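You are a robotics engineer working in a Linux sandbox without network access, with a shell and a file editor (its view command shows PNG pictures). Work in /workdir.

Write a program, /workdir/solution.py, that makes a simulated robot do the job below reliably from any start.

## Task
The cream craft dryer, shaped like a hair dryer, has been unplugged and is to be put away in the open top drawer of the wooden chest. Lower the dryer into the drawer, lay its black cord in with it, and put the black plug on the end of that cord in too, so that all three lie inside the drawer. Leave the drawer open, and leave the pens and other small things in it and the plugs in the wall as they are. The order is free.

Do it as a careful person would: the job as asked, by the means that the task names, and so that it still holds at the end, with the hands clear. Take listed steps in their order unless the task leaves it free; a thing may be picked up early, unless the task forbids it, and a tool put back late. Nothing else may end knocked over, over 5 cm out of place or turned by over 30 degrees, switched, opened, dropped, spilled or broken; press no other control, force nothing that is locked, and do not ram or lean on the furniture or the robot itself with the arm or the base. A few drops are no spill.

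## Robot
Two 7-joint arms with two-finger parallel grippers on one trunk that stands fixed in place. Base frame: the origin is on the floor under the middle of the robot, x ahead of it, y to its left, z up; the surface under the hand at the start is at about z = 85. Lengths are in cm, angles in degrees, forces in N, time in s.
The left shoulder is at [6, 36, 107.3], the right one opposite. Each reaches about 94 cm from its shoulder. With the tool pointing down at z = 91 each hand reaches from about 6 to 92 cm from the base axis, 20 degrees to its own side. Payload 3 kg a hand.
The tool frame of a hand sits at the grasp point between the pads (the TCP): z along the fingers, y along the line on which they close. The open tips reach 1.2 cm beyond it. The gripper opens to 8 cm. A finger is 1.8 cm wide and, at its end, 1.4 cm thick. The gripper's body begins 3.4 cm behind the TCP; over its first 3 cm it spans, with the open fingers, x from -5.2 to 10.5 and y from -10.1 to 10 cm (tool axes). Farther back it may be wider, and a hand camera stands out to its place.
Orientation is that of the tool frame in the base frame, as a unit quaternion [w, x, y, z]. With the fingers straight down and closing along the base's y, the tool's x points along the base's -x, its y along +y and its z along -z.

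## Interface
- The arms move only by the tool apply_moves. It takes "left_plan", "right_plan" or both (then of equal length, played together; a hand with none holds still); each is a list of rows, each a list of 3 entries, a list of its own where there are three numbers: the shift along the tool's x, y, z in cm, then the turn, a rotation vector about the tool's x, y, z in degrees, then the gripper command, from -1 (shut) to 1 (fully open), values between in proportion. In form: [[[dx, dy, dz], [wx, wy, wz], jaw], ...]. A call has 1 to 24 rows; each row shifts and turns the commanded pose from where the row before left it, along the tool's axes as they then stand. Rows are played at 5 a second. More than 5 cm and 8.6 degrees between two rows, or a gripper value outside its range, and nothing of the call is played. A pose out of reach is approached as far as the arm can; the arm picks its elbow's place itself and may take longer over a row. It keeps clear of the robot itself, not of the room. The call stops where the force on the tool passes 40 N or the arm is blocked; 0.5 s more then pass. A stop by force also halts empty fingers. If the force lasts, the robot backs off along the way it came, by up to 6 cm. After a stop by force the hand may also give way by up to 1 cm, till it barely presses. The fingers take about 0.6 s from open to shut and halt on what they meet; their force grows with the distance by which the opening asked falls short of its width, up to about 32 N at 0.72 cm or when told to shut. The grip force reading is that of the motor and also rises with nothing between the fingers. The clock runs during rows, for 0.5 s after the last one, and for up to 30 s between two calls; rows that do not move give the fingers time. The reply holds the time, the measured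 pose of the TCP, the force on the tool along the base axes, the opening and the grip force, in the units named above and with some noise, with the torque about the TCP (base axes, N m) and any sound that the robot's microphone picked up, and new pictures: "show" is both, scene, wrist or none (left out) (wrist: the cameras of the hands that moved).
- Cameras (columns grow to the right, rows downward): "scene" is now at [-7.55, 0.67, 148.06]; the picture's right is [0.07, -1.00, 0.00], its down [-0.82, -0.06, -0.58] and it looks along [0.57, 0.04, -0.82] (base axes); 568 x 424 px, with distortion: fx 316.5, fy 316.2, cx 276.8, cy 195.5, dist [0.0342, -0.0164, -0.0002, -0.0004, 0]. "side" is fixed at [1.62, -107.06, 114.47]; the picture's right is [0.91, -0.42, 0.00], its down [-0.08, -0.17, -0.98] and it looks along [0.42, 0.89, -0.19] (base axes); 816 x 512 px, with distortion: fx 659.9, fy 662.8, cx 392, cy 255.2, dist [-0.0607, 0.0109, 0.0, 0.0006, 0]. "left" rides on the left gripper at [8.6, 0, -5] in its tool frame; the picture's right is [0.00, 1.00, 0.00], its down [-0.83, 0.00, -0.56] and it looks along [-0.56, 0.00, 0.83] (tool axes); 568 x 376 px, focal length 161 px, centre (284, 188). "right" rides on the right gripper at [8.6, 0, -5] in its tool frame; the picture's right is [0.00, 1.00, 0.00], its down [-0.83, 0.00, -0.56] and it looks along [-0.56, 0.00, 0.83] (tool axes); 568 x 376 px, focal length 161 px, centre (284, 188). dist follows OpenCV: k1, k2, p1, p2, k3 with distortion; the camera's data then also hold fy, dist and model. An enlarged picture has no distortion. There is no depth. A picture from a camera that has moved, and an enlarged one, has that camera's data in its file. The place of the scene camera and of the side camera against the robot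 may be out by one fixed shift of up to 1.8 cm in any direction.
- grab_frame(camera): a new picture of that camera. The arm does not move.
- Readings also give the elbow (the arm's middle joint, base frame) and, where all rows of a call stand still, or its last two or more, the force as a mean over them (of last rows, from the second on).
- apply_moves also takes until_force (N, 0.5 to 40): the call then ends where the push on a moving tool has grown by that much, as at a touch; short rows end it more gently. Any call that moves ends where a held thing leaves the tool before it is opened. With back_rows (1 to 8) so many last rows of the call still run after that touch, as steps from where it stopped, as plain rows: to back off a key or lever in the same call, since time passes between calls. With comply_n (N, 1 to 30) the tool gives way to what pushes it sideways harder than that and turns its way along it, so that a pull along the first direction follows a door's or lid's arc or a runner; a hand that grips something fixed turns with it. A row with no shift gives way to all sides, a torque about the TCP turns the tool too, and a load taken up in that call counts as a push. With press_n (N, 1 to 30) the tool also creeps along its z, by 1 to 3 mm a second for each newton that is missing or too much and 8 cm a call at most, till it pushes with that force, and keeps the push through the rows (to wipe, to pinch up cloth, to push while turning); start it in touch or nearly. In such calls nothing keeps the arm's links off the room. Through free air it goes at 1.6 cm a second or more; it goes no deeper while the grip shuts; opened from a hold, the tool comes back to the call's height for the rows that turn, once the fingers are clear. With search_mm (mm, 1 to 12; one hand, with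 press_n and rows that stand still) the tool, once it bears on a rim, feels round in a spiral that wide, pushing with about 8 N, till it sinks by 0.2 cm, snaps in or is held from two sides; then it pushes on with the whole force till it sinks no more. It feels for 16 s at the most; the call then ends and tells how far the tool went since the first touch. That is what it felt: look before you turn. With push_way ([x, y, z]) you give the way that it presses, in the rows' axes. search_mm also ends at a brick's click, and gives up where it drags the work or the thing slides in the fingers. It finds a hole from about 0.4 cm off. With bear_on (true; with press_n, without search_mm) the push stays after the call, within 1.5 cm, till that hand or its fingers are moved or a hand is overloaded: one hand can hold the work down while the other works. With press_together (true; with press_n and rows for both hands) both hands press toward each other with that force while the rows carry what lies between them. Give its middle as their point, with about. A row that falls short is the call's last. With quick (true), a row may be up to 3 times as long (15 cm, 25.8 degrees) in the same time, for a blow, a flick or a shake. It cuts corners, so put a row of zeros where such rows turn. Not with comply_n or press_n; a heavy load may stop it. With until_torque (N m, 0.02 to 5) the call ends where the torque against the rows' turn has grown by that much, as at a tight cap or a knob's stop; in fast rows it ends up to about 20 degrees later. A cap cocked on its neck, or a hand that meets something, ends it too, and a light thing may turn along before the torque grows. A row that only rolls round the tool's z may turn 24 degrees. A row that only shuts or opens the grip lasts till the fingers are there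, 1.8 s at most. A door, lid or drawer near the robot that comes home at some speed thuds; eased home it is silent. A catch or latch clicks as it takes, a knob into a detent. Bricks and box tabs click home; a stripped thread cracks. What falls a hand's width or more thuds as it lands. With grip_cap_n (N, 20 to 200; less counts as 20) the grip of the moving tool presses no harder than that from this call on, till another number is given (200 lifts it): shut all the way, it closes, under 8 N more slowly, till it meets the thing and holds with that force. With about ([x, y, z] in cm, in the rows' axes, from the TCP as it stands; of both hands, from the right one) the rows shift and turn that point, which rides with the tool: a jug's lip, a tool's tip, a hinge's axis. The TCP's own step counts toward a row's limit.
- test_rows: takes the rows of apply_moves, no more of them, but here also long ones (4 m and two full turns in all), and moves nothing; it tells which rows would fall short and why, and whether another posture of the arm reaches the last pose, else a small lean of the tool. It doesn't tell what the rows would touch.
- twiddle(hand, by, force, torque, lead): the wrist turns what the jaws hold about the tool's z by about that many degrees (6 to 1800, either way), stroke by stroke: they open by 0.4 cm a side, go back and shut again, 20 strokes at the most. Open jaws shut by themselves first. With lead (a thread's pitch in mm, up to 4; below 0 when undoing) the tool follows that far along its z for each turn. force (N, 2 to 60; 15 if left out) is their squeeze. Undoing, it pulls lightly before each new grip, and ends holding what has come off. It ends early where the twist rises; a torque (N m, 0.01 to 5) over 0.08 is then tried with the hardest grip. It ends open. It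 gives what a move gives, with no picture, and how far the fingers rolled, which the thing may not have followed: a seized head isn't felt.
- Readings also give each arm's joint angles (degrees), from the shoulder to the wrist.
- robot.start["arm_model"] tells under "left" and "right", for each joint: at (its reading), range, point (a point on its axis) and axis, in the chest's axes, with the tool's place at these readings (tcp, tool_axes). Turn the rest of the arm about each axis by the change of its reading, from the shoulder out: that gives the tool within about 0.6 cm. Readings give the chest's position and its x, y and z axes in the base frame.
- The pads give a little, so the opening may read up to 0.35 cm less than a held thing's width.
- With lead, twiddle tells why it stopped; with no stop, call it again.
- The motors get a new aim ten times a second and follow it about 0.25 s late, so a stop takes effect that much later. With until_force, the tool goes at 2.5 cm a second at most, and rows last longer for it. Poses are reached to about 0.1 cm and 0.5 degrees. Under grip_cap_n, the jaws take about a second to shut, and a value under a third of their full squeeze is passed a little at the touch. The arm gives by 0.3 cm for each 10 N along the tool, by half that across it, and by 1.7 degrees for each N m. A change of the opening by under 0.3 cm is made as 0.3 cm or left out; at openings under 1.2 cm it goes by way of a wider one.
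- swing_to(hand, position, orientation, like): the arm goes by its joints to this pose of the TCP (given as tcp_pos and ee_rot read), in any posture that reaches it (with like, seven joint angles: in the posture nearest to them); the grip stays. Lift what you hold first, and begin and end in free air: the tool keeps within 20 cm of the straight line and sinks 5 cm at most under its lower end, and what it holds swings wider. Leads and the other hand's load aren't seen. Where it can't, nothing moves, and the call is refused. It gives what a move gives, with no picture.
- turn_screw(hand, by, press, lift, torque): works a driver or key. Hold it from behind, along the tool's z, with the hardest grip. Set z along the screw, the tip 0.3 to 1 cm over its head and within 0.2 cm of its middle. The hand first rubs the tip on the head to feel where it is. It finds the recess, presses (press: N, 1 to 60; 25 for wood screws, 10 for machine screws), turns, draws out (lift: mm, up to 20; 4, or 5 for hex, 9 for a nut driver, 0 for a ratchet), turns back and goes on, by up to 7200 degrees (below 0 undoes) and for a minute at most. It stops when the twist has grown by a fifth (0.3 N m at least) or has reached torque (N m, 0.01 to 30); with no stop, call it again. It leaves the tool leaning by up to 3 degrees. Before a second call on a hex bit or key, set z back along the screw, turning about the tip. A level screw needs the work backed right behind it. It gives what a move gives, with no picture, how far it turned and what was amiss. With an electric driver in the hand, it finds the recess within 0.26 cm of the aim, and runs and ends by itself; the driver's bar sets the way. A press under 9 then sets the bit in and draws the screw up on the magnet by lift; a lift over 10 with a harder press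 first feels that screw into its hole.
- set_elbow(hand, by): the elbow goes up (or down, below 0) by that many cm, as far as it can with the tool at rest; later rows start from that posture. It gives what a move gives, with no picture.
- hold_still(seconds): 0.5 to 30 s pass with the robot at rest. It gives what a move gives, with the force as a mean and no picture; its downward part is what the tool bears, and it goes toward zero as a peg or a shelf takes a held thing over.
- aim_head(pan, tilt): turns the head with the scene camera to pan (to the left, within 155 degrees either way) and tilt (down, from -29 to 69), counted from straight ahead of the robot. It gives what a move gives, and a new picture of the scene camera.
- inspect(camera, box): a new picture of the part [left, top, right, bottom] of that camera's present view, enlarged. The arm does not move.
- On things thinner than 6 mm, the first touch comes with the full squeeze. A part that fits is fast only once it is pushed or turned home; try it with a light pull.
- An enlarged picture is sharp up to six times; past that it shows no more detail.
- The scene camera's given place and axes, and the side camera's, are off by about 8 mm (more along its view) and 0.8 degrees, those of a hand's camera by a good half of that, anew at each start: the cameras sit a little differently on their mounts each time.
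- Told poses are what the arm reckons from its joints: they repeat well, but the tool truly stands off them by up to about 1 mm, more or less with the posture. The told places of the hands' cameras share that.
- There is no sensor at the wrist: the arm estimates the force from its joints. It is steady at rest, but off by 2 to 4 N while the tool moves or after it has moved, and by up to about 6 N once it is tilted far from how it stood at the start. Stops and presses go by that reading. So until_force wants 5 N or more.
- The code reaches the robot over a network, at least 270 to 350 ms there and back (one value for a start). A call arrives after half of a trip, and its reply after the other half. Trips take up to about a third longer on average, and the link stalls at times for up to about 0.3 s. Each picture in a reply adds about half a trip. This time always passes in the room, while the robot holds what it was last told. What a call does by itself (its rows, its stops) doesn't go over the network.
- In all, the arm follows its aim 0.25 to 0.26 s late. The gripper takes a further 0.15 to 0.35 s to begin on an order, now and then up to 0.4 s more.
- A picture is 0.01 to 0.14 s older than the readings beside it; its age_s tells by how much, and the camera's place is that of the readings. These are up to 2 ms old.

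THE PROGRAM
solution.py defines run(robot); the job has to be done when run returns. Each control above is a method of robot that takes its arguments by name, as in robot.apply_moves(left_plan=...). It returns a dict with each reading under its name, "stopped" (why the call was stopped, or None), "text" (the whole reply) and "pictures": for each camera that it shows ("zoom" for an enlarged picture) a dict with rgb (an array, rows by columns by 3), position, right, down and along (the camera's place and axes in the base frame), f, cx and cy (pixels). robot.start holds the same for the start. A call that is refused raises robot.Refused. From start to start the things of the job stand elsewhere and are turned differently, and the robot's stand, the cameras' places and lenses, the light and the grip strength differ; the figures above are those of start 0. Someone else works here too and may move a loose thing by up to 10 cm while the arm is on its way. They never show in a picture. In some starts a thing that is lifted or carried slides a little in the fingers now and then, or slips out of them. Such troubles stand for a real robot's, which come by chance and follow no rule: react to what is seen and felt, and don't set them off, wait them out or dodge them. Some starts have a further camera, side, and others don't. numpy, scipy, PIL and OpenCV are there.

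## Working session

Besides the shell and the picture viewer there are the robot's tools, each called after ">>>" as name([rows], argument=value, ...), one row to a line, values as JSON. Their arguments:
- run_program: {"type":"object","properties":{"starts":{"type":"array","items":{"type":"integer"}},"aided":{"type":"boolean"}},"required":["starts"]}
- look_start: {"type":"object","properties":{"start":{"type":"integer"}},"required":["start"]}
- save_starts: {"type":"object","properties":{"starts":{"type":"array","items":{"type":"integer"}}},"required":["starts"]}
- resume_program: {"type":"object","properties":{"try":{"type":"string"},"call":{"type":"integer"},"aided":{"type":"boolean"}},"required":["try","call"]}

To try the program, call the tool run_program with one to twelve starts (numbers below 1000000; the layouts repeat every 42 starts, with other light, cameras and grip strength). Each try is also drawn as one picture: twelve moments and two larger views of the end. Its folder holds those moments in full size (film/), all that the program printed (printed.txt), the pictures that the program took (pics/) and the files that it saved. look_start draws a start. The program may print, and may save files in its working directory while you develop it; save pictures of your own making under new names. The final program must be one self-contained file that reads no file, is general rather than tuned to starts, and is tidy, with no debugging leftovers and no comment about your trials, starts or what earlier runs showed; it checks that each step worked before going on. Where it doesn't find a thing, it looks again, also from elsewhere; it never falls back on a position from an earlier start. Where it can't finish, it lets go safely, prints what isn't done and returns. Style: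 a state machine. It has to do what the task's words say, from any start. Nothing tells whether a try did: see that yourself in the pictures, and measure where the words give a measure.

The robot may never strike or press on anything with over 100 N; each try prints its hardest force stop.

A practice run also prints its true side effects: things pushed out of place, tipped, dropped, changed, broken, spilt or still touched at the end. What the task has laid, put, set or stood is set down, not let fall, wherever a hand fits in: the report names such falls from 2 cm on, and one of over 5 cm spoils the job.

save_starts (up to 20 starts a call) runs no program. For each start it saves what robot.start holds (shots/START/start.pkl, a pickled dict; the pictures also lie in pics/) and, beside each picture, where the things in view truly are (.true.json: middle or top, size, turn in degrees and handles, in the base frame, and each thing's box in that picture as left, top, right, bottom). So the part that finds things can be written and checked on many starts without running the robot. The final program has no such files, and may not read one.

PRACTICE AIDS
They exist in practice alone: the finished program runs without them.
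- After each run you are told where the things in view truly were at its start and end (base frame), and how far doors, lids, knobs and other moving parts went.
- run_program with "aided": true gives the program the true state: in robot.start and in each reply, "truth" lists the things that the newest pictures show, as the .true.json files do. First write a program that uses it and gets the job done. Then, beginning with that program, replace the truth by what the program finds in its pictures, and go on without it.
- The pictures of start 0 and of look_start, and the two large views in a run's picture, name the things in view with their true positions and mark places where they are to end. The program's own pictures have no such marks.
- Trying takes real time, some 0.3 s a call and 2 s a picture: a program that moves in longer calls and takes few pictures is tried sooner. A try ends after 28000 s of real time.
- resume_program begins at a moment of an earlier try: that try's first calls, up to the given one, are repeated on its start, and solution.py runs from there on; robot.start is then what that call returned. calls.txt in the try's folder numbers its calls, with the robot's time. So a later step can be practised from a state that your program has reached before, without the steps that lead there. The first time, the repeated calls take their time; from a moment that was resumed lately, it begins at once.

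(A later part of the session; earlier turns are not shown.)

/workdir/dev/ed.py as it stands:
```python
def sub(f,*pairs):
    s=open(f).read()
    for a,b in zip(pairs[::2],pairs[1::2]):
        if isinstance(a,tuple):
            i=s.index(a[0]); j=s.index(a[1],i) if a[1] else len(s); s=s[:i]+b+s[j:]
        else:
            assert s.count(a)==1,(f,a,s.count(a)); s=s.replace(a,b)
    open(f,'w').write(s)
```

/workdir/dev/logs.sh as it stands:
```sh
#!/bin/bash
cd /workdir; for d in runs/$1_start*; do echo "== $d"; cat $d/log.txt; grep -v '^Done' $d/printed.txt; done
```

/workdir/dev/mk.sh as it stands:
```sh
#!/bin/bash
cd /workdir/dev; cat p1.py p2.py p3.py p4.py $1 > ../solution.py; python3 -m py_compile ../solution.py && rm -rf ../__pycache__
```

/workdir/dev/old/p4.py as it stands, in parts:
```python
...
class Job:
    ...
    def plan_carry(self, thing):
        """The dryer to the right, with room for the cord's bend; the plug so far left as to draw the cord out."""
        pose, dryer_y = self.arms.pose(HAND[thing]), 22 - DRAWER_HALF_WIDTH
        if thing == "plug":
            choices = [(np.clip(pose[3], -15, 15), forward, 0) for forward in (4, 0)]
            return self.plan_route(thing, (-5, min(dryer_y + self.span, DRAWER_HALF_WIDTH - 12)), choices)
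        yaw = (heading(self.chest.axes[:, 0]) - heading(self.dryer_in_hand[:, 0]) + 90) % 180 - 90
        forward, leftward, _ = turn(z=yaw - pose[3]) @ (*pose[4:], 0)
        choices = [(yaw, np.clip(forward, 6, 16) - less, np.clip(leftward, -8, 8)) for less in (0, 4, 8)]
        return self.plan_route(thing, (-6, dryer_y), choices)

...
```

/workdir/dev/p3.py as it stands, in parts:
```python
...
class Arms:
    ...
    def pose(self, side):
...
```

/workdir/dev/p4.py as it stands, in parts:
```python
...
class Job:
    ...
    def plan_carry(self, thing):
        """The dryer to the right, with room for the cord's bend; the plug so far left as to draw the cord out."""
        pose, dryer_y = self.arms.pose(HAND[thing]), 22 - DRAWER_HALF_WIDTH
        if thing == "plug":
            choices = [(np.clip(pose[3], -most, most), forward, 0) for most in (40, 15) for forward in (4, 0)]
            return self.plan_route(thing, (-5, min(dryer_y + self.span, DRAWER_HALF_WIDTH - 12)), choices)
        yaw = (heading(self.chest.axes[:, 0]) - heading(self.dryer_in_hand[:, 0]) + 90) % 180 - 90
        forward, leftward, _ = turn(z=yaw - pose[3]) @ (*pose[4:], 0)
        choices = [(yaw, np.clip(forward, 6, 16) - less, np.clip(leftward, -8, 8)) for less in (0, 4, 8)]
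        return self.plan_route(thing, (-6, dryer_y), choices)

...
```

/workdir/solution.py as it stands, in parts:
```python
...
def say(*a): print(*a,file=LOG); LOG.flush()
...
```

>>> run_program(starts=[215,171,224,133,40], aided=true)

```text
start 215: the program ran to its end; ended at 183 s after 82 calls; force stops 5, the hardest at 40 N; side effects: none; picture: runs/047_start215/film.png
truly, at the start (base frame, cm): craft dryer middle [77.5, -10.1, 90.9], turned 0.0 degrees; top craft chest drawer inside top [49.2, 15.0, 63.6], turned -90.0 degrees; craft dryer cord middle [58.3, 4.6, 85.1]; craft dryer plug middle [59.8, 24.8, 87.1], turned 165.0 degrees; rubber stamp middle [65.0, 55.0, 88.9], turned 0.0 degrees; desk lamp middle [80.9, 45.0, 107.8], turned -90.0 degrees; desk fan vanes middle [81.1, -54.0, 111.5], turned to 0.0 degrees (shut 0.0, open 180.0); desk fan speed dial middle [78.3, -54.0, 89.7], turned to 0.0 degrees (shut 0.0, open 120.0); desk lamp switch middle [88.1, 40.3, 87.2], slid to -0.0 (shut 0.0, open 0.2)
truly, at the end (base frame, cm): craft dryer middle [43.5, -7.5, 67.0], turned 3.0 degrees; top craft chest drawer inside top [49.2, 15.0, 63.6], turned -90.0 degrees; craft dryer cord middle [34.4, 7.7, 64.3]; craft dryer plug middle [43.5, 22.0, 65.6], turned 177.0 degrees; rubber stamp middle [65.0, 55.0, 88.9], turned 0.0 degrees
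truly, parts that move: desk fan vanes turns from 0 (shut) to 180 (open) degrees: 0 at the start, 0 to 0 on the way, 0 at the end; desk fan speed dial turns from 0 (shut) to 120 (open) degrees: 0 at the start, 0 to 0 on the way, 0 at the end; desk lamp switch slides from 0 (shut) to 2 (open) mm: -0 at the start, -0 to -0 on the way, -0 at the end; light box power button slides from 0 (shut) to 2 (open) mm: -0 at the start, -0 to -0 on the way, -0 at the end; dryer switch slides from 0 (shut) to 14 (open) mm: 0 at the start, 0 to 0 on the way, -0 at the end; top craft chest drawer slides from 0 (shut) to 393 (open) mm: 300 at the start, 300 to 300 on the way, 300 at the end; middle craft chest drawer slides from 0 (shut) to 393 (open) mm: 0 at the start, 0 to 0 on the way, 0 at the end
Done: the dryer, its cord and its plug lie inside the drawer.

start 171: the program ran to its end; ended at 211 s after 95 calls; force stops 4, the hardest at 40 N; side effects: none; picture: runs/047_start171/film.png
truly, at the start (base frame, cm): craft dryer middle [77.5, -10.1, 90.9], turned 0.0 degrees; top craft chest drawer inside top [49.2, 15.0, 63.6], turned -90.0 degrees; craft dryer cord middle [58.2, 4.8, 84.9]; craft dryer plug middle [58.6, 25.4, 87.0], turned 161.0 degrees; light box power button middle [63.8, -19.5, 87.2], slid to -0.0 (shut 0.0, open 0.2); dryer switch middle [73.8, -12.8, 91.5], slid to 0.0 (shut 0.0, open 1.4); light box middle [77.8, -3.0, 86.1], turned -90.0 degrees; rubber stamp middle [65.0, 55.0, 88.9], turned 0.0 degrees; desk lamp middle [80.9, 45.0, 107.8], turned -90.0 degrees
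truly, at the end (base frame, cm): craft dryer middle [49.1, -7.4, 67.2], turned 0.0 degrees; top craft chest drawer inside top [49.2, 15.0, 63.6], turned -90.0 degrees; craft dryer cord middle [36.0, 5.5, 64.2]; craft dryer plug middle [46.9, 22.5, 65.6], turned -166.0 degrees; rubber stamp middle [65.0, 55.0, 88.9], turned 0.0 degrees
truly, parts that move: light box power button slides from 0 (shut) to 2 (open) mm: -0 at the start, -0 to -0 on the way, -0 at the end; dryer switch slides from 0 (shut) to 14 (open) mm: 0 at the start, 0 to 0 on the way, 0 at the end; top craft chest drawer slides from 0 (shut) to 393 (open) mm: 300 at the start, 300 to 300 on the way, 300 at the end; desk lamp switch slides from 0 (shut) to 2 (open) mm: -0 at the start, -0 to -0 on the way, -0 at the end; middle craft chest drawer slides from 0 (shut) to 393 (open) mm: 0 at the start, 0 to 0 on the way, 0 at the end
Done: the dryer, its cord and its plug lie inside the drawer.

start 224: the program ran to its end; ended at 178 s after 76 calls; force stops 4, the hardest at 40 N; side effects: none; picture: runs/047_start224/film.png
truly, at the start (base frame, cm): craft dryer middle [77.5, -15.1, 90.9], turned 0.0 degrees; top craft chest drawer inside top [49.2, 10.0, 63.6], turned -90.0 degrees; craft dryer cord middle [57.3, -3.1, 83.5]; craft dryer plug middle [58.3, 14.9, 87.0], turned 169.0 degrees; dryer switch middle [73.8, -17.8, 91.5], slid to 0.0 (shut 0.0, open 1.4); light box power button middle [63.8, -24.5, 87.2], slid to -0.0 (shut 0.0, open 0.2); light box middle [77.8, -8.0, 86.1], turned -90.0 degrees; rubber stamp middle [65.0, 50.0, 88.9], turned 0.0 degrees; desk lamp middle [80.9, 40.0, 107.8], turned -90.0 degrees; light box plug middle [103.8, -24.0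, 100.0], turned -90.0 degrees; light box cord middle [100.0, -19.0, 87.8]; top craft chest drawer middle [42.5, 10.0, 68.1], slid to 30.0 (shut 0.0, open 39.3); desk lamp switch middle [88.1, 35.3, 87.2], slid to -0.0 (shut 0.0, open 0.2); art brush middle [61.3, 18.5, 64.0], turned -89.0 degrees; pencil middle [40.5, 31.2, 63.9], turned -121.0 degrees; desk fan vanes middle [81.1, -59.0, 111.5], turned to 0.0 degrees (shut 0.0, open 180.0)
truly, at the end (base frame, cm): craft dryer middle [49.5, -12.2, 67.2], turned 0.0 degrees; top craft chest drawer inside top [49.2, 10.0, 63.6], turned -90.0 degrees; craft dryer cord middle [36.2, 0.3, 64.7]; craft dryer plug middle [45.0, 17.0, 65.6], turned -168.0 degrees; rubber stamp middle [65.0, 50.0, 88.9], turned 0.0 degrees
truly, parts that move: dryer switch slides from 0 (shut) to 14 (open) mm: 0 at the start, 0 to 0 on the way, 0 at the end; light box power button slides from 0 (shut) to 2 (open) mm: -0 at the start, -0 to -0 on the way, -0 at the end; top craft chest drawer slides from 0 (shut) to 393 (open) mm: 300 at the start, 300 to 300 on the way, 300 at the end; desk lamp switch slides from 0 (shut) to 2 (open) mm: -0 at the start, -0 to -0 on the way, -0 at the end; desk fan vanes turns from 0 (shut) to 180 (open) degrees: 0 at the start, 0 to 0 on the way, 0 at the end; middle craft chest drawer slides from 0 (shut) to 393 (open) mm: 0 at the start, 0 to 0 on the way, 0 at the end
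Done: the dryer, its cord and its plug lie inside the drawer.

start 133: the program ran to its end; ended at 145 s after 66 calls; force stops 0; side effects: none; picture: runs/047_start133/film.png
truly, at the start (base frame, cm): craft dryer middle [77.5, -10.1, 90.9], turned 0.0 degrees; top craft chest drawer inside top [49.2, 15.0, 63.6], turned -90.0 degrees; craft dryer cord middle [57.1, 6.8, 84.2]; craft dryer plug middle [56.8, 37.1, 86.6], turned -114.0 degrees; light box power button middle [63.8, -19.5, 87.2], slid to -0.0 (shut 0.0, open 0.2); dryer switch middle [73.8, -12.8, 91.5], slid to 0.0 (shut 0.0, open 1.4); light box middle [77.8, -3.0, 86.1], turned -90.0 degrees; rubber stamp middle [65.0, 55.0, 88.9], turned 0.0 degrees; desk lamp middle [80.9, 45.0, 107.8], turned -90.0 degrees
truly, at the end (base frame, cm): craft dryer middle [49.4, -8.2, 67.2], turned 1.0 degrees; top craft chest drawer inside top [49.2, 15.0, 63.6], turned -90.0 degrees; craft dryer cord middle [37.4, 10.6, 64.9]; craft dryer plug middle [48.9, 39.2, 65.7], turned -123.0 degrees; rubber stamp middle [65.0, 55.0, 88.9], turned 0.0 degrees; pencil middle [34.0, 36.9, 63.9], turned -72.0 degrees
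truly, parts that move: light box power button slides from 0 (shut) to 2 (open) mm: -0 at the start, -0 to -0 on the way, -0 at the end; dryer switch slides from 0 (shut) to 14 (open) mm: 0 at the start, 0 to 0 on the way, 0 at the end; top craft chest drawer slides from 0 (shut) to 393 (open) mm: 300 at the start, 300 to 300 on the way, 300 at the end; desk lamp switch slides from 0 (shut) to 2 (open) mm: -0 at the start, -0 to -0 on the way, -0 at the end; middle craft chest drawer slides from 0 (shut) to 393 (open) mm: 0 at the start, 0 to 0 on the way, 0 at the end
Done: the dryer, its cord and its plug lie inside the drawer.

start 40: the program ran to its end; ended at 173 s after 76 calls; force stops 5, the hardest at 40 N; side effects: none; picture: runs/047_start40/film.png
truly, at the start (base frame, cm): craft dryer middle [77.5, -15.1, 90.9], turned 0.0 degrees; top craft chest drawer inside top [49.2, 10.0, 63.6], turned -90.0 degrees; craft dryer cord middle [57.1, -1.8, 83.4]; craft dryer plug middle [56.6, 18.2, 87.0], turned 178.0 degrees; light box power button middle [63.8, -24.5, 87.2], slid to -0.0 (shut 0.0, open 0.2); dryer switch middle [73.8, -17.8, 91.5], slid to 0.0 (shut 0.0, open 1.4); rubber stamp middle [65.0, 50.0, 88.9], turned 0.0 degrees; desk lamp middle [80.9, 40.0, 107.8], turned -90.0 degrees; light box middle [77.8, -8.0, 86.1], turned -90.0 degrees; top craft chest drawer middle [42.5, 10.0, 68.1], slid to 30.0 (shut 0.0, open 39.3); art brush middle [61.3, 18.5, 64.0], turned -89.0 degrees; pencil middle [40.5, 31.2, 63.9], turned -121.0 degrees
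truly, at the end (base frame, cm): craft dryer middle [49.3, -13.1, 67.2], turned 1.0 degrees; top craft chest drawer inside top [49.2, 10.0, 63.6], turned -90.0 degrees; craft dryer cord middle [36.7, 0.0, 64.5]; craft dryer plug middle [45.8, 16.7, 65.6], turned -169.0 degrees; rubber stamp middle [65.0, 50.0, 88.9], turned 0.0 degrees
truly, parts that move: light box power button slides from 0 (shut) to 2 (open) mm: -0 at the start, -0 to -0 on the way, -0 at the end; dryer switch slides from 0 (shut) to 14 (open) mm: 0 at the start, 0 to 0 on the way, 0 at the end; top craft chest drawer slides from 0 (shut) to 393 (open) mm: 300 at the start, 300 to 300 on the way, 300 at the end; desk lamp switch slides from 0 (shut) to 2 (open) mm: -0 at the start, -0 to -0 on the way, -0 at the end; middle craft chest drawer slides from 0 (shut) to 393 (open) mm: 0 at the start, 0 to 0 on the way, 0 at the end
Done: the dryer, its cord and its plug lie inside the drawer.
```

```bash
cd /workdir/dev; ./logs.sh 047 | grep -v "^  dryer\|rel r" | cut -c1-140
```

```text
== runs/047_start133
  plug (1.5 22.1 1.8|-23 0 0) off [-0.3  0.1  0.2] w 3.56 
  rel l (-5.6 23.8 -17.6|-23 4 0)  
  d p SURVEY@13 p p TAKE_P@24 d d TAKE_D@31 CARRY@32 LOWER@33 SET_DO@54 p FIND@57 d FIND@59 CHECK@66 t=145
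  END pencil1 6.5 49; cordtop 69.5 plug (-6.1 24.0 -19.3|) ok
== runs/047_start171
  plug (3.7 10.6 2.1|-106 0 0) off [0.1 0.2 0.1] w 3.56 
  STOP 39 86.2 stopped in row 9 (right hand): the held thing left the tool; ('r', [16.2, -18.5, 10.9], [-0.3, -1.3, 2.8], 1.27)
  STOP 54 136.9 stopped in row 15 (left hand): the force on the tool passed  ('l', [-7.0, 23.8, -14.2], [-1.0, 0.2, -0.4], 3.56) ('r', [-6.8
  STOP 56 140.3 stopped in row 2 (left hand): the force on the tool passed i ('l', [-6.6, 22.3, -14.6], [-0.9, 0.5, -2.9], 3.56) ('r', [-6.6
  STOP 58 144.9 stopped in row 3 (left hand): the force on the tool passed i ('l', [-6.4, 19.2, -14.8], [-0.4, 0.2, 1.2], 3.56) ('r', [-6.5,
  STOP 60 148.5 stopped in row 2 (left hand): the force on the tool passed i ('l', [-6.4, 17.2, -15.0], [-1.5, 2.0, 0.9], 3.56) ('r', [-6.4,
  STOP 62 151.9 stopped in row 1 (left hand): the force on the tool changed  ('l', [-6.4, 16.2, -15.1], [-0.6, -0.6, -0.8], 3.56) ('r', [-6.
  STOP 64 155.0 stopped in row 1 (left hand): the force on the tool changed  ('l', [-6.3, 15.7, -14.9], [2.6, 5.6, 3.2], 3.56) ('r', [-6.5, 
  rel l (-7.8 6.7 -18.8|-38 4 -0)  
  d p SURVEY@13 p p p p TAKE_P@32 d d TAKE_D@43 d FIND@45 d d TAKE_D@52 CARRY@53 LOWER@55 LOWER@57 LOWER@59 LOWER@61 LOWER@63 LOWER@65 LOWER
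  END cordtop 65.6 plug (-8.0 7.4 -19.4|) ok
== runs/047_start215
  plug (4.8 9.8 2.0|-104 0 0) off [-0.  -0.2 -0.1] w 3.55 
  STOP 36 95.0 stopped in row 15 (left hand): the force on the tool passed  ('l', [-6.9, 23.7, -14.1], [-4.2, -1.9, -3.9], 3.55) ('r', [-7.0
  STOP 38 98.5 stopped in row 2 (left hand): the force on the tool passed i ('l', [-6.6, 22.8, -14.3], [-1.6, 0.8, -0.7], 3.55) ('r', [-6.8,
  STOP 40 102.1 stopped in row 2 (left hand): the force on the tool changed  ('l', [-6.5, 21.7, -14.5], [1.0, 1.0, 2.2], 3.55) ('r', [-6.8, 
  STOP 42 105.1 stopped in row 1 (left hand): the force on the tool changed  ('l', [-6.5, 21.6, -14.5], [0.4, 1.4, 2.1], 3.55) ('r', [-6.8, 
  STOP 43 106.1 stopped (left hand): the force on the tool passed its limit 
  STOP 44 108.8 stopped in row 2 (left hand): the force on the tool changed  ('l', [-6.5, 18.8, -14.6], [-3.5, 0.3, -0.7], 3.55) ('r', [-6.8
  STOP 45 110.0 stopped (left hand): the force on the tool passed its limit 
  STOP 46 113.2 stopped in row 3 (left hand): the force on the tool passed i ('l', [-6.1, 14.8, -14.6], [5.2, 9.9, 10.5], 3.55) ('r', [-6.7,
  STOP 49 122.9 stopped in row 8 (left hand): the arm was blocked (arm near  ('r', [-6.1, -17.3, -15.7], [1.5, 0.0, -3.3], 7.2)
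  STOP 51 126.3 stopped in row 2 (left hand): the arm was blocked (arm near  ('l', [-9.0, 6.7, -15.1], [-1.1, 0.7, -0.8], 3.55) ('r', [-6.7,
  rel l (-11.8 4.8 -19.4|-38 0 -0)  
  d p SURVEY@15 p p TAKE_P@27 d d TAKE_D@34 CARRY@35 LOWER@37 LOWER@39 LOWER@41 LOWER@43 LOWER@45 LOWER@47 LOWER@48 SET_DO@50 LOWER@52 LOWER
  END cordtop 65.7 plug (-11.4 7.1 -19.4|) ok
== runs/047_start224
  plug (2.8 4.8 2.0|-101 0 0) off [-0.1  0.   0. ] w 3.55 
  STOP 33 93.8 stopped in row 15 (left hand): the force on the tool passed  ('l', [-7.3, 24.7, -13.7], [0.0, 0.1, 0.2], 3.55) ('r', [-7.3, -
  STOP 35 97.2 stopped in row 1 (left hand): the force on the tool passed i ('l', [-7.4, 24.0, -13.9], [-6.8, -3.6, -5.1], 3.55) ('r', [-7.1
  STOP 37 101.0 stopped in row 1 (left hand): the force on the tool changed  ('l', [-7.0, 23.1, -14.1], [-2.6, 0.3, -0.6], 3.55) ('r', [-7.1
  STOP 39 105.3 stopped in row 1 (left hand): the force on the tool changed  ('l', [-6.9, 22.3, -14.1], [-0.3, -0.7, 0.5], 3.55) ('r', [-7.1
  STOP 41 109.6 stopped in row 2 (left hand): the force on the tool changed  ('l', [-6.8, 20.5, -14.2], [-3.1, -1.6, 0.4], 3.55) ('r', [-7.0
  STOP 43 113.7 stopped in row 2 (left hand): the force on the tool passed i ('l', [-6.7, 18.7, -14.3], [-2.4, -0.9, -0.1], 3.55) ('r', [-6.
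  STOP 45 117.9 stopped in row 2 (left hand): the force on the tool passed i ('l', [-6.6, 16.6, -14.5], [-1.0, -0.4, 0.6], 3.55) ('r', [-6.9
  rel l (-11.0 4.6 -19.4|-37 -0 0)  
  d p SURVEY@13 p p TAKE_P@24 d d TAKE_D@31 CARRY@32 LOWER@34 LOWER@36 LOWER@38 LOWER@40 LOWER@42 LOWER@44 LOWER@46 LOWER@47 SET_DO@64 p FIN
  END cordtop 66.5 plug (-10.4 6.9 -19.4|) ok
== runs/047_start40
  plug (1.3 9.0 1.9|-93 0 0) off [ 0.   0.2 -0.1] w 3.71 
  STOP 33 92.8 stopped in row 15 (left hand): the force on the tool passed  ('l', [-7.1, 23.7, -14.0], [0.1, 0.5, -1.3], 3.62) ('r', [-7.0, 
  STOP 35 96.4 stopped in row 1 (left hand): the force on the tool passed i ('l', [-6.9, 22.8, -14.2], [0.3, -0.6, -0.8], 3.62) ('r', [-6.8,
  STOP 37 100.2 stopped in row 2 (left hand): the force on the tool passed i ('l', [-6.8, 21.2, -14.6], [-0.5, -0.2, -0.4], 3.62) ('r', [-6.
  STOP 39 104.0 stopped in row 2 (left hand): the force on the tool changed  ('l', [-6.8, 20.1, -14.6], [-1.1, -0.3, -1.5], 3.62) ('r', [-6.
  STOP 40 105.1 stopped (left hand): the force on the tool passed its limit 
  STOP 41 108.4 stopped in row 3 (left hand): the force on the tool changed  ('l', [-6.8, 16.2, -14.9], [-0.7, 1.6, -0.6], 3.62) ('r', [-6.6
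  STOP 43 112.5 stopped in row 2 (left hand): the force on the tool changed  ('l', [-6.7, 15.0, -15.0], [-4.8, -1.9, -1.3], 3.62) ('r', [-6.
  STOP 44 113.8 stopped (left hand): the force on the tool passed its limit 
  rel l (-8.7 6.8 -19.5|-39 4 0)   pencil1 0.4 3;
  d p SURVEY@13 p p TAKE_P@24 d d TAKE_D@31 CARRY@32 LOWER@34 LOWER@36 LOWER@38 LOWER@40 LOWER@42 LOWER@44 LOWER@45 SET_DO@64 p FIND@67 d FI
  END pencil1 0.4 3; cordtop 65.7 plug (-9.4 7.3 -19.4|) ok
```

```bash
cd /workdir/dev; python3 - <<'E'
from ed import sub
sub('p4.py',
'''            choices = [(np.clip(pose[3], -most, most), forward, 0) for most in (40, 15) for forward in (4, 0)]
''','''            choices = [(np.clip(pose[3], -15, 15), forward, 0) for forward in (4, 0)]
''')
E
./mk.sh dbg.py
```

```text
(no output)
```

>>> run_program(starts=[215,171,224,133,91,40], aided=true)

```text
start 215: the program ran to its end; ended at 145 s after 66 calls; force stops 0; side effects: none; picture: runs/048_start215/film.png
truly, at the start (base frame, cm): craft dryer middle [77.5, -10.1, 90.9], turned 0.0 degrees; top craft chest drawer inside top [49.2, 15.0, 63.6], turned -90.0 degrees; craft dryer cord middle [58.3, 4.6, 85.1]; craft dryer plug middle [59.8, 24.8, 87.1], turned 165.0 degrees; rubber stamp middle [65.0, 55.0, 88.9], turned 0.0 degrees; desk lamp middle [80.9, 45.0, 107.8], turned -90.0 degrees; desk fan vanes middle [81.1, -54.0, 111.5], turned to 0.0 degrees (shut 0.0, open 180.0); desk fan speed dial middle [78.3, -54.0, 89.7], turned to 0.0 degrees (shut 0.0, open 120.0); desk lamp switch middle [88.1, 40.3, 87.2], slid to -0.0 (shut 0.0, open 0.2)
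truly, at the end (base frame, cm): craft dryer middle [48.9, -7.3, 67.2], turned 0.0 degrees; top craft chest drawer inside top [49.2, 15.0, 63.6], turned -90.0 degrees; craft dryer cord middle [38.0, 11.0, 64.3]; craft dryer plug middle [47.9, 38.8, 65.7], turned -154.0 degrees; rubber stamp middle [65.0, 55.0, 88.9], turned 0.0 degrees; pencil middle [40.7, 39.4, 63.9], turned -134.0 degrees
truly, parts that move: desk fan vanes turns from 0 (shut) to 180 (open) degrees: 0 at the start, 0 to 0 on the way, 0 at the end; desk fan speed dial turns from 0 (shut) to 120 (open) degrees: 0 at the start, 0 to 0 on the way, 0 at the end; desk lamp switch slides from 0 (shut) to 2 (open) mm: -0 at the start, -0 to -0 on the way, -0 at the end; light box power button slides from 0 (shut) to 2 (open) mm: -0 at the start, -0 to -0 on the way, -0 at the end; dryer switch slides from 0 (shut) to 14 (open) mm: 0 at the start, 0 to 0 on the way, 0 at the end; top craft chest drawer slides from 0 (shut) to 393 (open) mm: 300 at the start, 300 to 300 on the way, 300 at the end; middle craft chest drawer slides from 0 (shut) to 393 (open) mm: 0 at the start, 0 to 0 on the way, 0 at the end
Done: the dryer, its cord and its plug lie inside the drawer.

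start 171: the program ran to its end; ended at 138 s after 63 calls; force stops 0; side effects: none; picture: runs/048_start171/film.png
truly, at the start (base frame, cm): craft dryer middle [77.5, -10.1, 90.9], turned 0.0 degrees; top craft chest drawer inside top [49.2, 15.0, 63.6], turned -90.0 degrees; craft dryer cord middle [58.2, 4.8, 84.9]; craft dryer plug middle [58.6, 25.4, 87.0], turned 161.0 degrees; light box power button middle [63.8, -19.5, 87.2], slid to -0.0 (shut 0.0, open 0.2); dryer switch middle [73.8, -12.8, 91.5], slid to 0.0 (shut 0.0, open 1.4); light box middle [77.8, -3.0, 86.1], turned -90.0 degrees; rubber stamp middle [65.0, 55.0, 88.9], turned 0.0 degrees; desk lamp middle [80.9, 45.0, 107.8], turned -90.0 degrees
truly, at the end (base frame, cm): craft dryer middle [49.3, -7.3, 67.2], turned 0.0 degrees; top craft chest drawer inside top [49.2, 15.0, 63.6], turned -90.0 degrees; craft dryer cord middle [38.5, 11.4, 64.3]; craft dryer plug middle [48.0, 38.1, 65.6], turned -167.0 degrees; rubber stamp middle [65.0, 55.0, 88.9], turned 0.0 degrees; pencil middle [39.3, 38.8, 63.9], turned -124.0 degrees
truly, parts that move: light box power button slides from 0 (shut) to 2 (open) mm: -0 at the start, -0 to -0 on the way, -0 at the end; dryer switch slides from 0 (shut) to 14 (open) mm: 0 at the start, 0 to 0 on the way, -0 at the end; top craft chest drawer slides from 0 (shut) to 393 (open) mm: 300 at the start, 300 to 300 on the way, 300 at the end; desk lamp switch slides from 0 (shut) to 2 (open) mm: -0 at the start, -0 to -0 on the way, -0 at the end; middle craft chest drawer slides from 0 (shut) to 393 (open) mm: 0 at the start, 0 to 0 on the way, 0 at the end
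Done: the dryer, its cord and its plug lie inside the drawer.

start 224: the program ran to its end; ended at 144 s after 62 calls; force stops 0; side effects: none; picture: runs/048_start224/film.png
truly, at the start (base frame, cm): craft dryer middle [77.5, -15.1, 90.9], turned 0.0 degrees; top craft chest drawer inside top [49.2, 10.0, 63.6], turned -90.0 degrees; craft dryer cord middle [57.3, -3.1, 83.5]; craft dryer plug middle [58.3, 14.9, 87.0], turned 169.0 degrees; dryer switch middle [73.8, -17.8, 91.5], slid to 0.0 (shut 0.0, open 1.4); light box power button middle [63.8, -24.5, 87.2], slid to -0.0 (shut 0.0, open 0.2); light box middle [77.8, -8.0, 86.1], turned -90.0 degrees; rubber stamp middle [65.0, 50.0, 88.9], turned 0.0 degrees; desk lamp middle [80.9, 40.0, 107.8], turned -90.0 degrees; light box plug middle [103.8, -24.0, 100.0], turned -90.0 degrees; light box cord middle [100.0, -19.0, 87.8]; top craft chest drawer middle [42.5, 10.0, 68.1], slid to 30.0 (shut 0.0, open 39.3); desk lamp switch middle [88.1, 35.3, 87.2], slid to -0.0 (shut 0.0, open 0.2); art brush middle [61.3, 18.5, 64.0], turned -89.0 degrees; pencil middle [40.5, 31.2, 63.9], turned -121.0 degrees; desk fan vanes middle [81.1, -59.0, 111.5], turned to 0.0 degrees (shut 0.0, open 180.0)
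truly, at the end (base frame, cm): craft dryer middle [49.4, -12.2, 67.2], turned 0.0 degrees; top craft chest drawer inside top [49.2, 10.0, 63.6], turned -90.0 degrees; craft dryer cord middle [38.5, 5.5, 64.5]; craft dryer plug middle [48.7, 33.2, 65.6], turned -156.0 degrees; rubber stamp middle [65.0, 50.0, 88.9], turned 0.0 degrees
truly, parts that move: dryer switch slides from 0 (shut) to 14 (open) mm: 0 at the start, 0 to 0 on the way, 0 at the end; light box power button slides from 0 (shut) to 2 (open) mm: -0 at the start, -0 to -0 on the way, -0 at the end; top craft chest drawer slides from 0 (shut) to 393 (open) mm: 300 at the start, 300 to 300 on the way, 300 at the end; desk lamp switch slides from 0 (shut) to 2 (open) mm: -0 at the start, -0 to -0 on the way, -0 at the end; desk fan vanes turns from 0 (shut) to 180 (open) degrees: 0 at the start, 0 to 0 on the way, 0 at the end; middle craft chest drawer slides from 0 (shut) to 393 (open) mm: 0 at the start, 0 to 0 on the way, 0 at the end
Done: the dryer, its cord and its plug lie inside the drawer.

start 133: the program ran to its end; ended at 176 s after 80 calls; force stops 0; side effects: none; picture: runs/048_start133/film.png
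truly, at the start (base frame, cm): craft dryer middle [77.5, -10.1, 90.9], turned 0.0 degrees; top craft chest drawer inside top [49.2, 15.0, 63.6], turned -90.0 degrees; craft dryer cord middle [57.1, 6.8, 84.2]; craft dryer plug middle [56.8, 37.1, 86.6], turned -114.0 degrees; light box power button middle [63.8, -19.5, 87.2], slid to -0.0 (shut 0.0, open 0.2); dryer switch middle [73.8, -12.8, 91.5], slid to 0.0 (shut 0.0, open 1.4); light box middle [77.8, -3.0, 86.1], turned -90.0 degrees; rubber stamp middle [65.0, 55.0, 88.9], turned 0.0 degrees; desk lamp middle [80.9, 45.0, 107.8], turned -90.0 degrees
truly, at the end (base frame, cm): craft dryer middle [49.7, -8.5, 67.2], turned 3.0 degrees; top craft chest drawer inside top [49.2, 15.0, 63.6], turned -90.0 degrees; craft dryer cord middle [37.6, 9.8, 64.7]; craft dryer plug middle [49.9, 38.5, 65.7], turned -120.0 degrees; rubber stamp middle [65.0, 55.0, 88.9], turned 0.0 degrees
truly, parts that move: light box power button slides from 0 (shut) to 2 (open) mm: -0 at the start, -0 to -0 on the way, -0 at the end; dryer switch slides from 0 (shut) to 14 (open) mm: 0 at the start, 0 to 0 on the way, 0 at the end; top craft chest drawer slides from 0 (shut) to 393 (open) mm: 300 at the start, 300 to 300 on the way, 300 at the end; desk lamp switch slides from 0 (shut) to 2 (open) mm: -0 at the start, -0 to -0 on the way, -0 at the end; middle craft chest drawer slides from 0 (shut) to 393 (open) mm: 0 at the start, 0 to 0 on the way, 0 at the end
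Done: the dryer, its cord and its plug lie inside the drawer.

start 91: the program ran to its end; ended at 140 s after 64 calls; force stops 0; side effects: none; picture: runs/048_start91/film.png
truly, at the start (base frame, cm): craft dryer middle [77.5, -10.1, 90.9], turned 0.0 degrees; top craft chest drawer inside top [49.2, 15.0, 63.6], turned -90.0 degrees; craft dryer cord middle [57.1, 6.8, 84.2]; craft dryer plug middle [56.8, 37.1, 86.6], turned -114.0 degrees; rubber stamp middle [65.0, 55.0, 88.9], turned 0.0 degrees; desk fan vanes middle [81.1, -54.0, 111.5], turned to 0.0 degrees (shut 0.0, open 180.0); desk fan speed dial middle [78.3, -54.0, 89.7], turned to 0.0 degrees (shut 0.0, open 120.0); top craft chest drawer middle [42.5, 15.0, 68.1], slid to 30.0 (shut 0.0, open 39.3)
truly, at the end (base frame, cm): craft dryer middle [49.5, -7.9, 67.2], turned 0.0 degrees; top craft chest drawer inside top [49.2, 15.0, 63.6], turned -90.0 degrees; craft dryer cord middle [37.2, 10.3, 64.7]; craft dryer plug middle [50.9, 37.3, 65.7], turned -127.0 degrees; rubber stamp middle [65.0, 55.0, 88.9], turned 0.0 degrees
truly, parts that move: desk fan vanes turns from 0 (shut) to 180 (open) degrees: 0 at the start, 0 to 0 on the way, 0 at the end; desk fan speed dial turns from 0 (shut) to 120 (open) degrees: 0 at the start, 0 to 0 on the way, 0 at the end; top craft chest drawer slides from 0 (shut) to 393 (open) mm: 300 at the start, 300 to 300 on the way, 300 at the end; light box power button slides from 0 (shut) to 2 (open) mm: -0 at the start, -0 to -0 on the way, -0 at the end; dryer switch slides from 0 (shut) to 14 (open) mm: 0 at the start, 0 to 0 on the way, 0 at the end; desk lamp switch slides from 0 (shut) to 2 (open) mm: -0 at the start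, -0 to -0 on the way, -0 at the end; middle craft chest drawer slides from 0 (shut) to 393 (open) mm: 0 at the start, 0 to 0 on the way, 0 at the end
Done: the dryer, its cord and its plug lie inside the drawer.

start 40: the program ran to its end; ended at 143 s after 62 calls; force stops 0; side effects: none; picture: runs/048_start40/film.png
truly, at the start (base frame, cm): craft dryer middle [77.5, -15.1, 90.9], turned 0.0 degrees; top craft chest drawer inside top [49.2, 10.0, 63.6], turned -90.0 degrees; craft dryer cord middle [57.1, -1.8, 83.4]; craft dryer plug middle [56.6, 18.2, 87.0], turned 178.0 degrees; light box power button middle [63.8, -24.5, 87.2], slid to -0.0 (shut 0.0, open 0.2); dryer switch middle [73.8, -17.8, 91.5], slid to 0.0 (shut 0.0, open 1.4); rubber stamp middle [65.0, 50.0, 88.9], turned 0.0 degrees; desk lamp middle [80.9, 40.0, 107.8], turned -90.0 degrees; light box middle [77.8, -8.0, 86.1], turned -90.0 degrees; top craft chest drawer middle [42.5, 10.0, 68.1], slid to 30.0 (shut 0.0, open 39.3); art brush middle [61.3, 18.5, 64.0], turned -89.0 degrees; pencil middle [40.5, 31.2, 63.9], turned -121.0 degrees
truly, at the end (base frame, cm): craft dryer middle [49.4, -13.1, 67.2], turned 0.0 degrees; top craft chest drawer inside top [49.2, 10.0, 63.6], turned -90.0 degrees; craft dryer cord middle [39.3, 5.3, 64.4]; craft dryer plug middle [50.9, 31.6, 65.6], turned -155.0 degrees; rubber stamp middle [65.0, 50.0, 88.9], turned 0.0 degrees
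truly, parts that move: light box power button slides from 0 (shut) to 2 (open) mm: -0 at the start, -0 to -0 on the way, -0 at the end; dryer switch slides from 0 (shut) to 14 (open) mm: 0 at the start, 0 to 0 on the way, 0 at the end; top craft chest drawer slides from 0 (shut) to 393 (open) mm: 300 at the start, 300 to 300 on the way, 300 at the end; desk lamp switch slides from 0 (shut) to 2 (open) mm: -0 at the start, -0 to -0 on the way, -0 at the end; middle craft chest drawer slides from 0 (shut) to 393 (open) mm: 0 at the start, 0 to 0 on the way, 0 at the end
Done: the dryer, its cord and its plug lie inside the drawer.
```

```bash
cd /workdir/dev; ./logs.sh 048 | grep -v "^  dryer\|rel r\|SURVEY" | cut -c1-140
```

```text
== runs/048_start133
  plug (1.4 22.1 1.8|-24 0 0) off [-0.3  0.2  0.2] w 3.56 
  STOP 32 71.7 stopped in row 5 (right hand): the held thing left the tool; ('l', [4.1, 19.3, 8.1], [0.8, -1.3, -1.1], 3.56) ('r', [5.4, -18
  rel l (-5.7 23.7 -18.1|-15 4 0)  
  END pencil1 1.2 -16; cordtop 68.3 plug (-5.2 23.4 -19.3|) ok
== runs/048_start171
  plug (3.5 10.5 2.0|-108 0 0) off [ 0.   0.2 -0. ] w 3.54 
  rel l (-5.8 23.7 -19.6|-15 4 0)  
  END pencil1 2.9 -3; cordtop 65.9 plug (-6.9 23.0 -19.4|) ok
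== runs/048_start215
  plug (4.8 9.7 1.9|-105 0 0) off [-0.1 -0.2 -0.2] w 3.55 
  rel l (-5.7 23.7 -19.6|-15 4 -0)  
  END pencil1 3.2 -13; cordtop 66.1 plug (-7.0 23.8 -19.3|) ok
== runs/048_start224
  plug (3.0 4.8 1.9|-100 0 0) off [-0.  -0.  -0.1] w 3.55 
  rel l (-5.9 23.7 -19.5|-15 4 -0)  
  END pencil1 1.7 -2; cordtop 66.0 plug (-6.6 23.1 -19.4|) ok
== runs/048_start40
  plug (1.3 9.0 1.8|-95 0 0) off [ 0.1  0.2 -0.2] w 3.69 
  rel l (-5.7 23.7 -19.6|-15 4 0)  
  END pencil1 0.9 0; cordtop 65.8 plug (-4.2 22.3 -19.4|) ok
== runs/048_start91
  plug (1.0 22.7 1.9|-21 5 0) off [-0.4  0.2  0.3] w 3.58 
  rel l (-5.8 23.6 -18.4|-15 4 -0)   pencil0 0.7 0;
  END pencil0 0.7 0; cordtop 68.0 plug (-4.5 22.8 -19.3|) ok
```

```bash
cd /workdir/dev; ./mk.sh; cd ..; awk 'length>120{print FILENAME": "FNR": "length}' solution.py; grep -c "pickle\|truth\|say(" solution.py; cp solution.py dev/clean_v3.py; diff dev/clean_v2.py solution.py; ls runs | sed 's/.*start//' | sort -nu | tr '\n' ' '
```

```text
0
970c970
<         """Open a hand a little, lift its fingers off the ground, open it fully and draw it clear."""
---
>         """Open a hand bit by bit, as the cord may spring, lift it off the ground, open it fully and draw it clear."""
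974c974,975
<             self.arms.grip(**{side: min(self.arms.width(side) + 1.6, FULL_OPENING)})
---
>             for opening in np.unique(np.minimum(self.arms.width(side) + 0.4 * np.arange(1, 5), FULL_OPENING)):
>                 self.arms.grip(**{side: float(opening)})
0 1 2 3 4 5 6 7 8 9 10 11 12 13 14 15 16 17 18 19 20 21 22 23 24 25 26 27 28 29 30 31 32 33 34 35 36 37 38 39 40 41 42 43 52 54 55 58 62 63 67 68 73 80 86 91 97 102 107 113 118 133 139 155 168 171 172 174 177 180 181 183 187 190 195 199 211 215 218 220 221 224 226 227 230 231 234 235 
```

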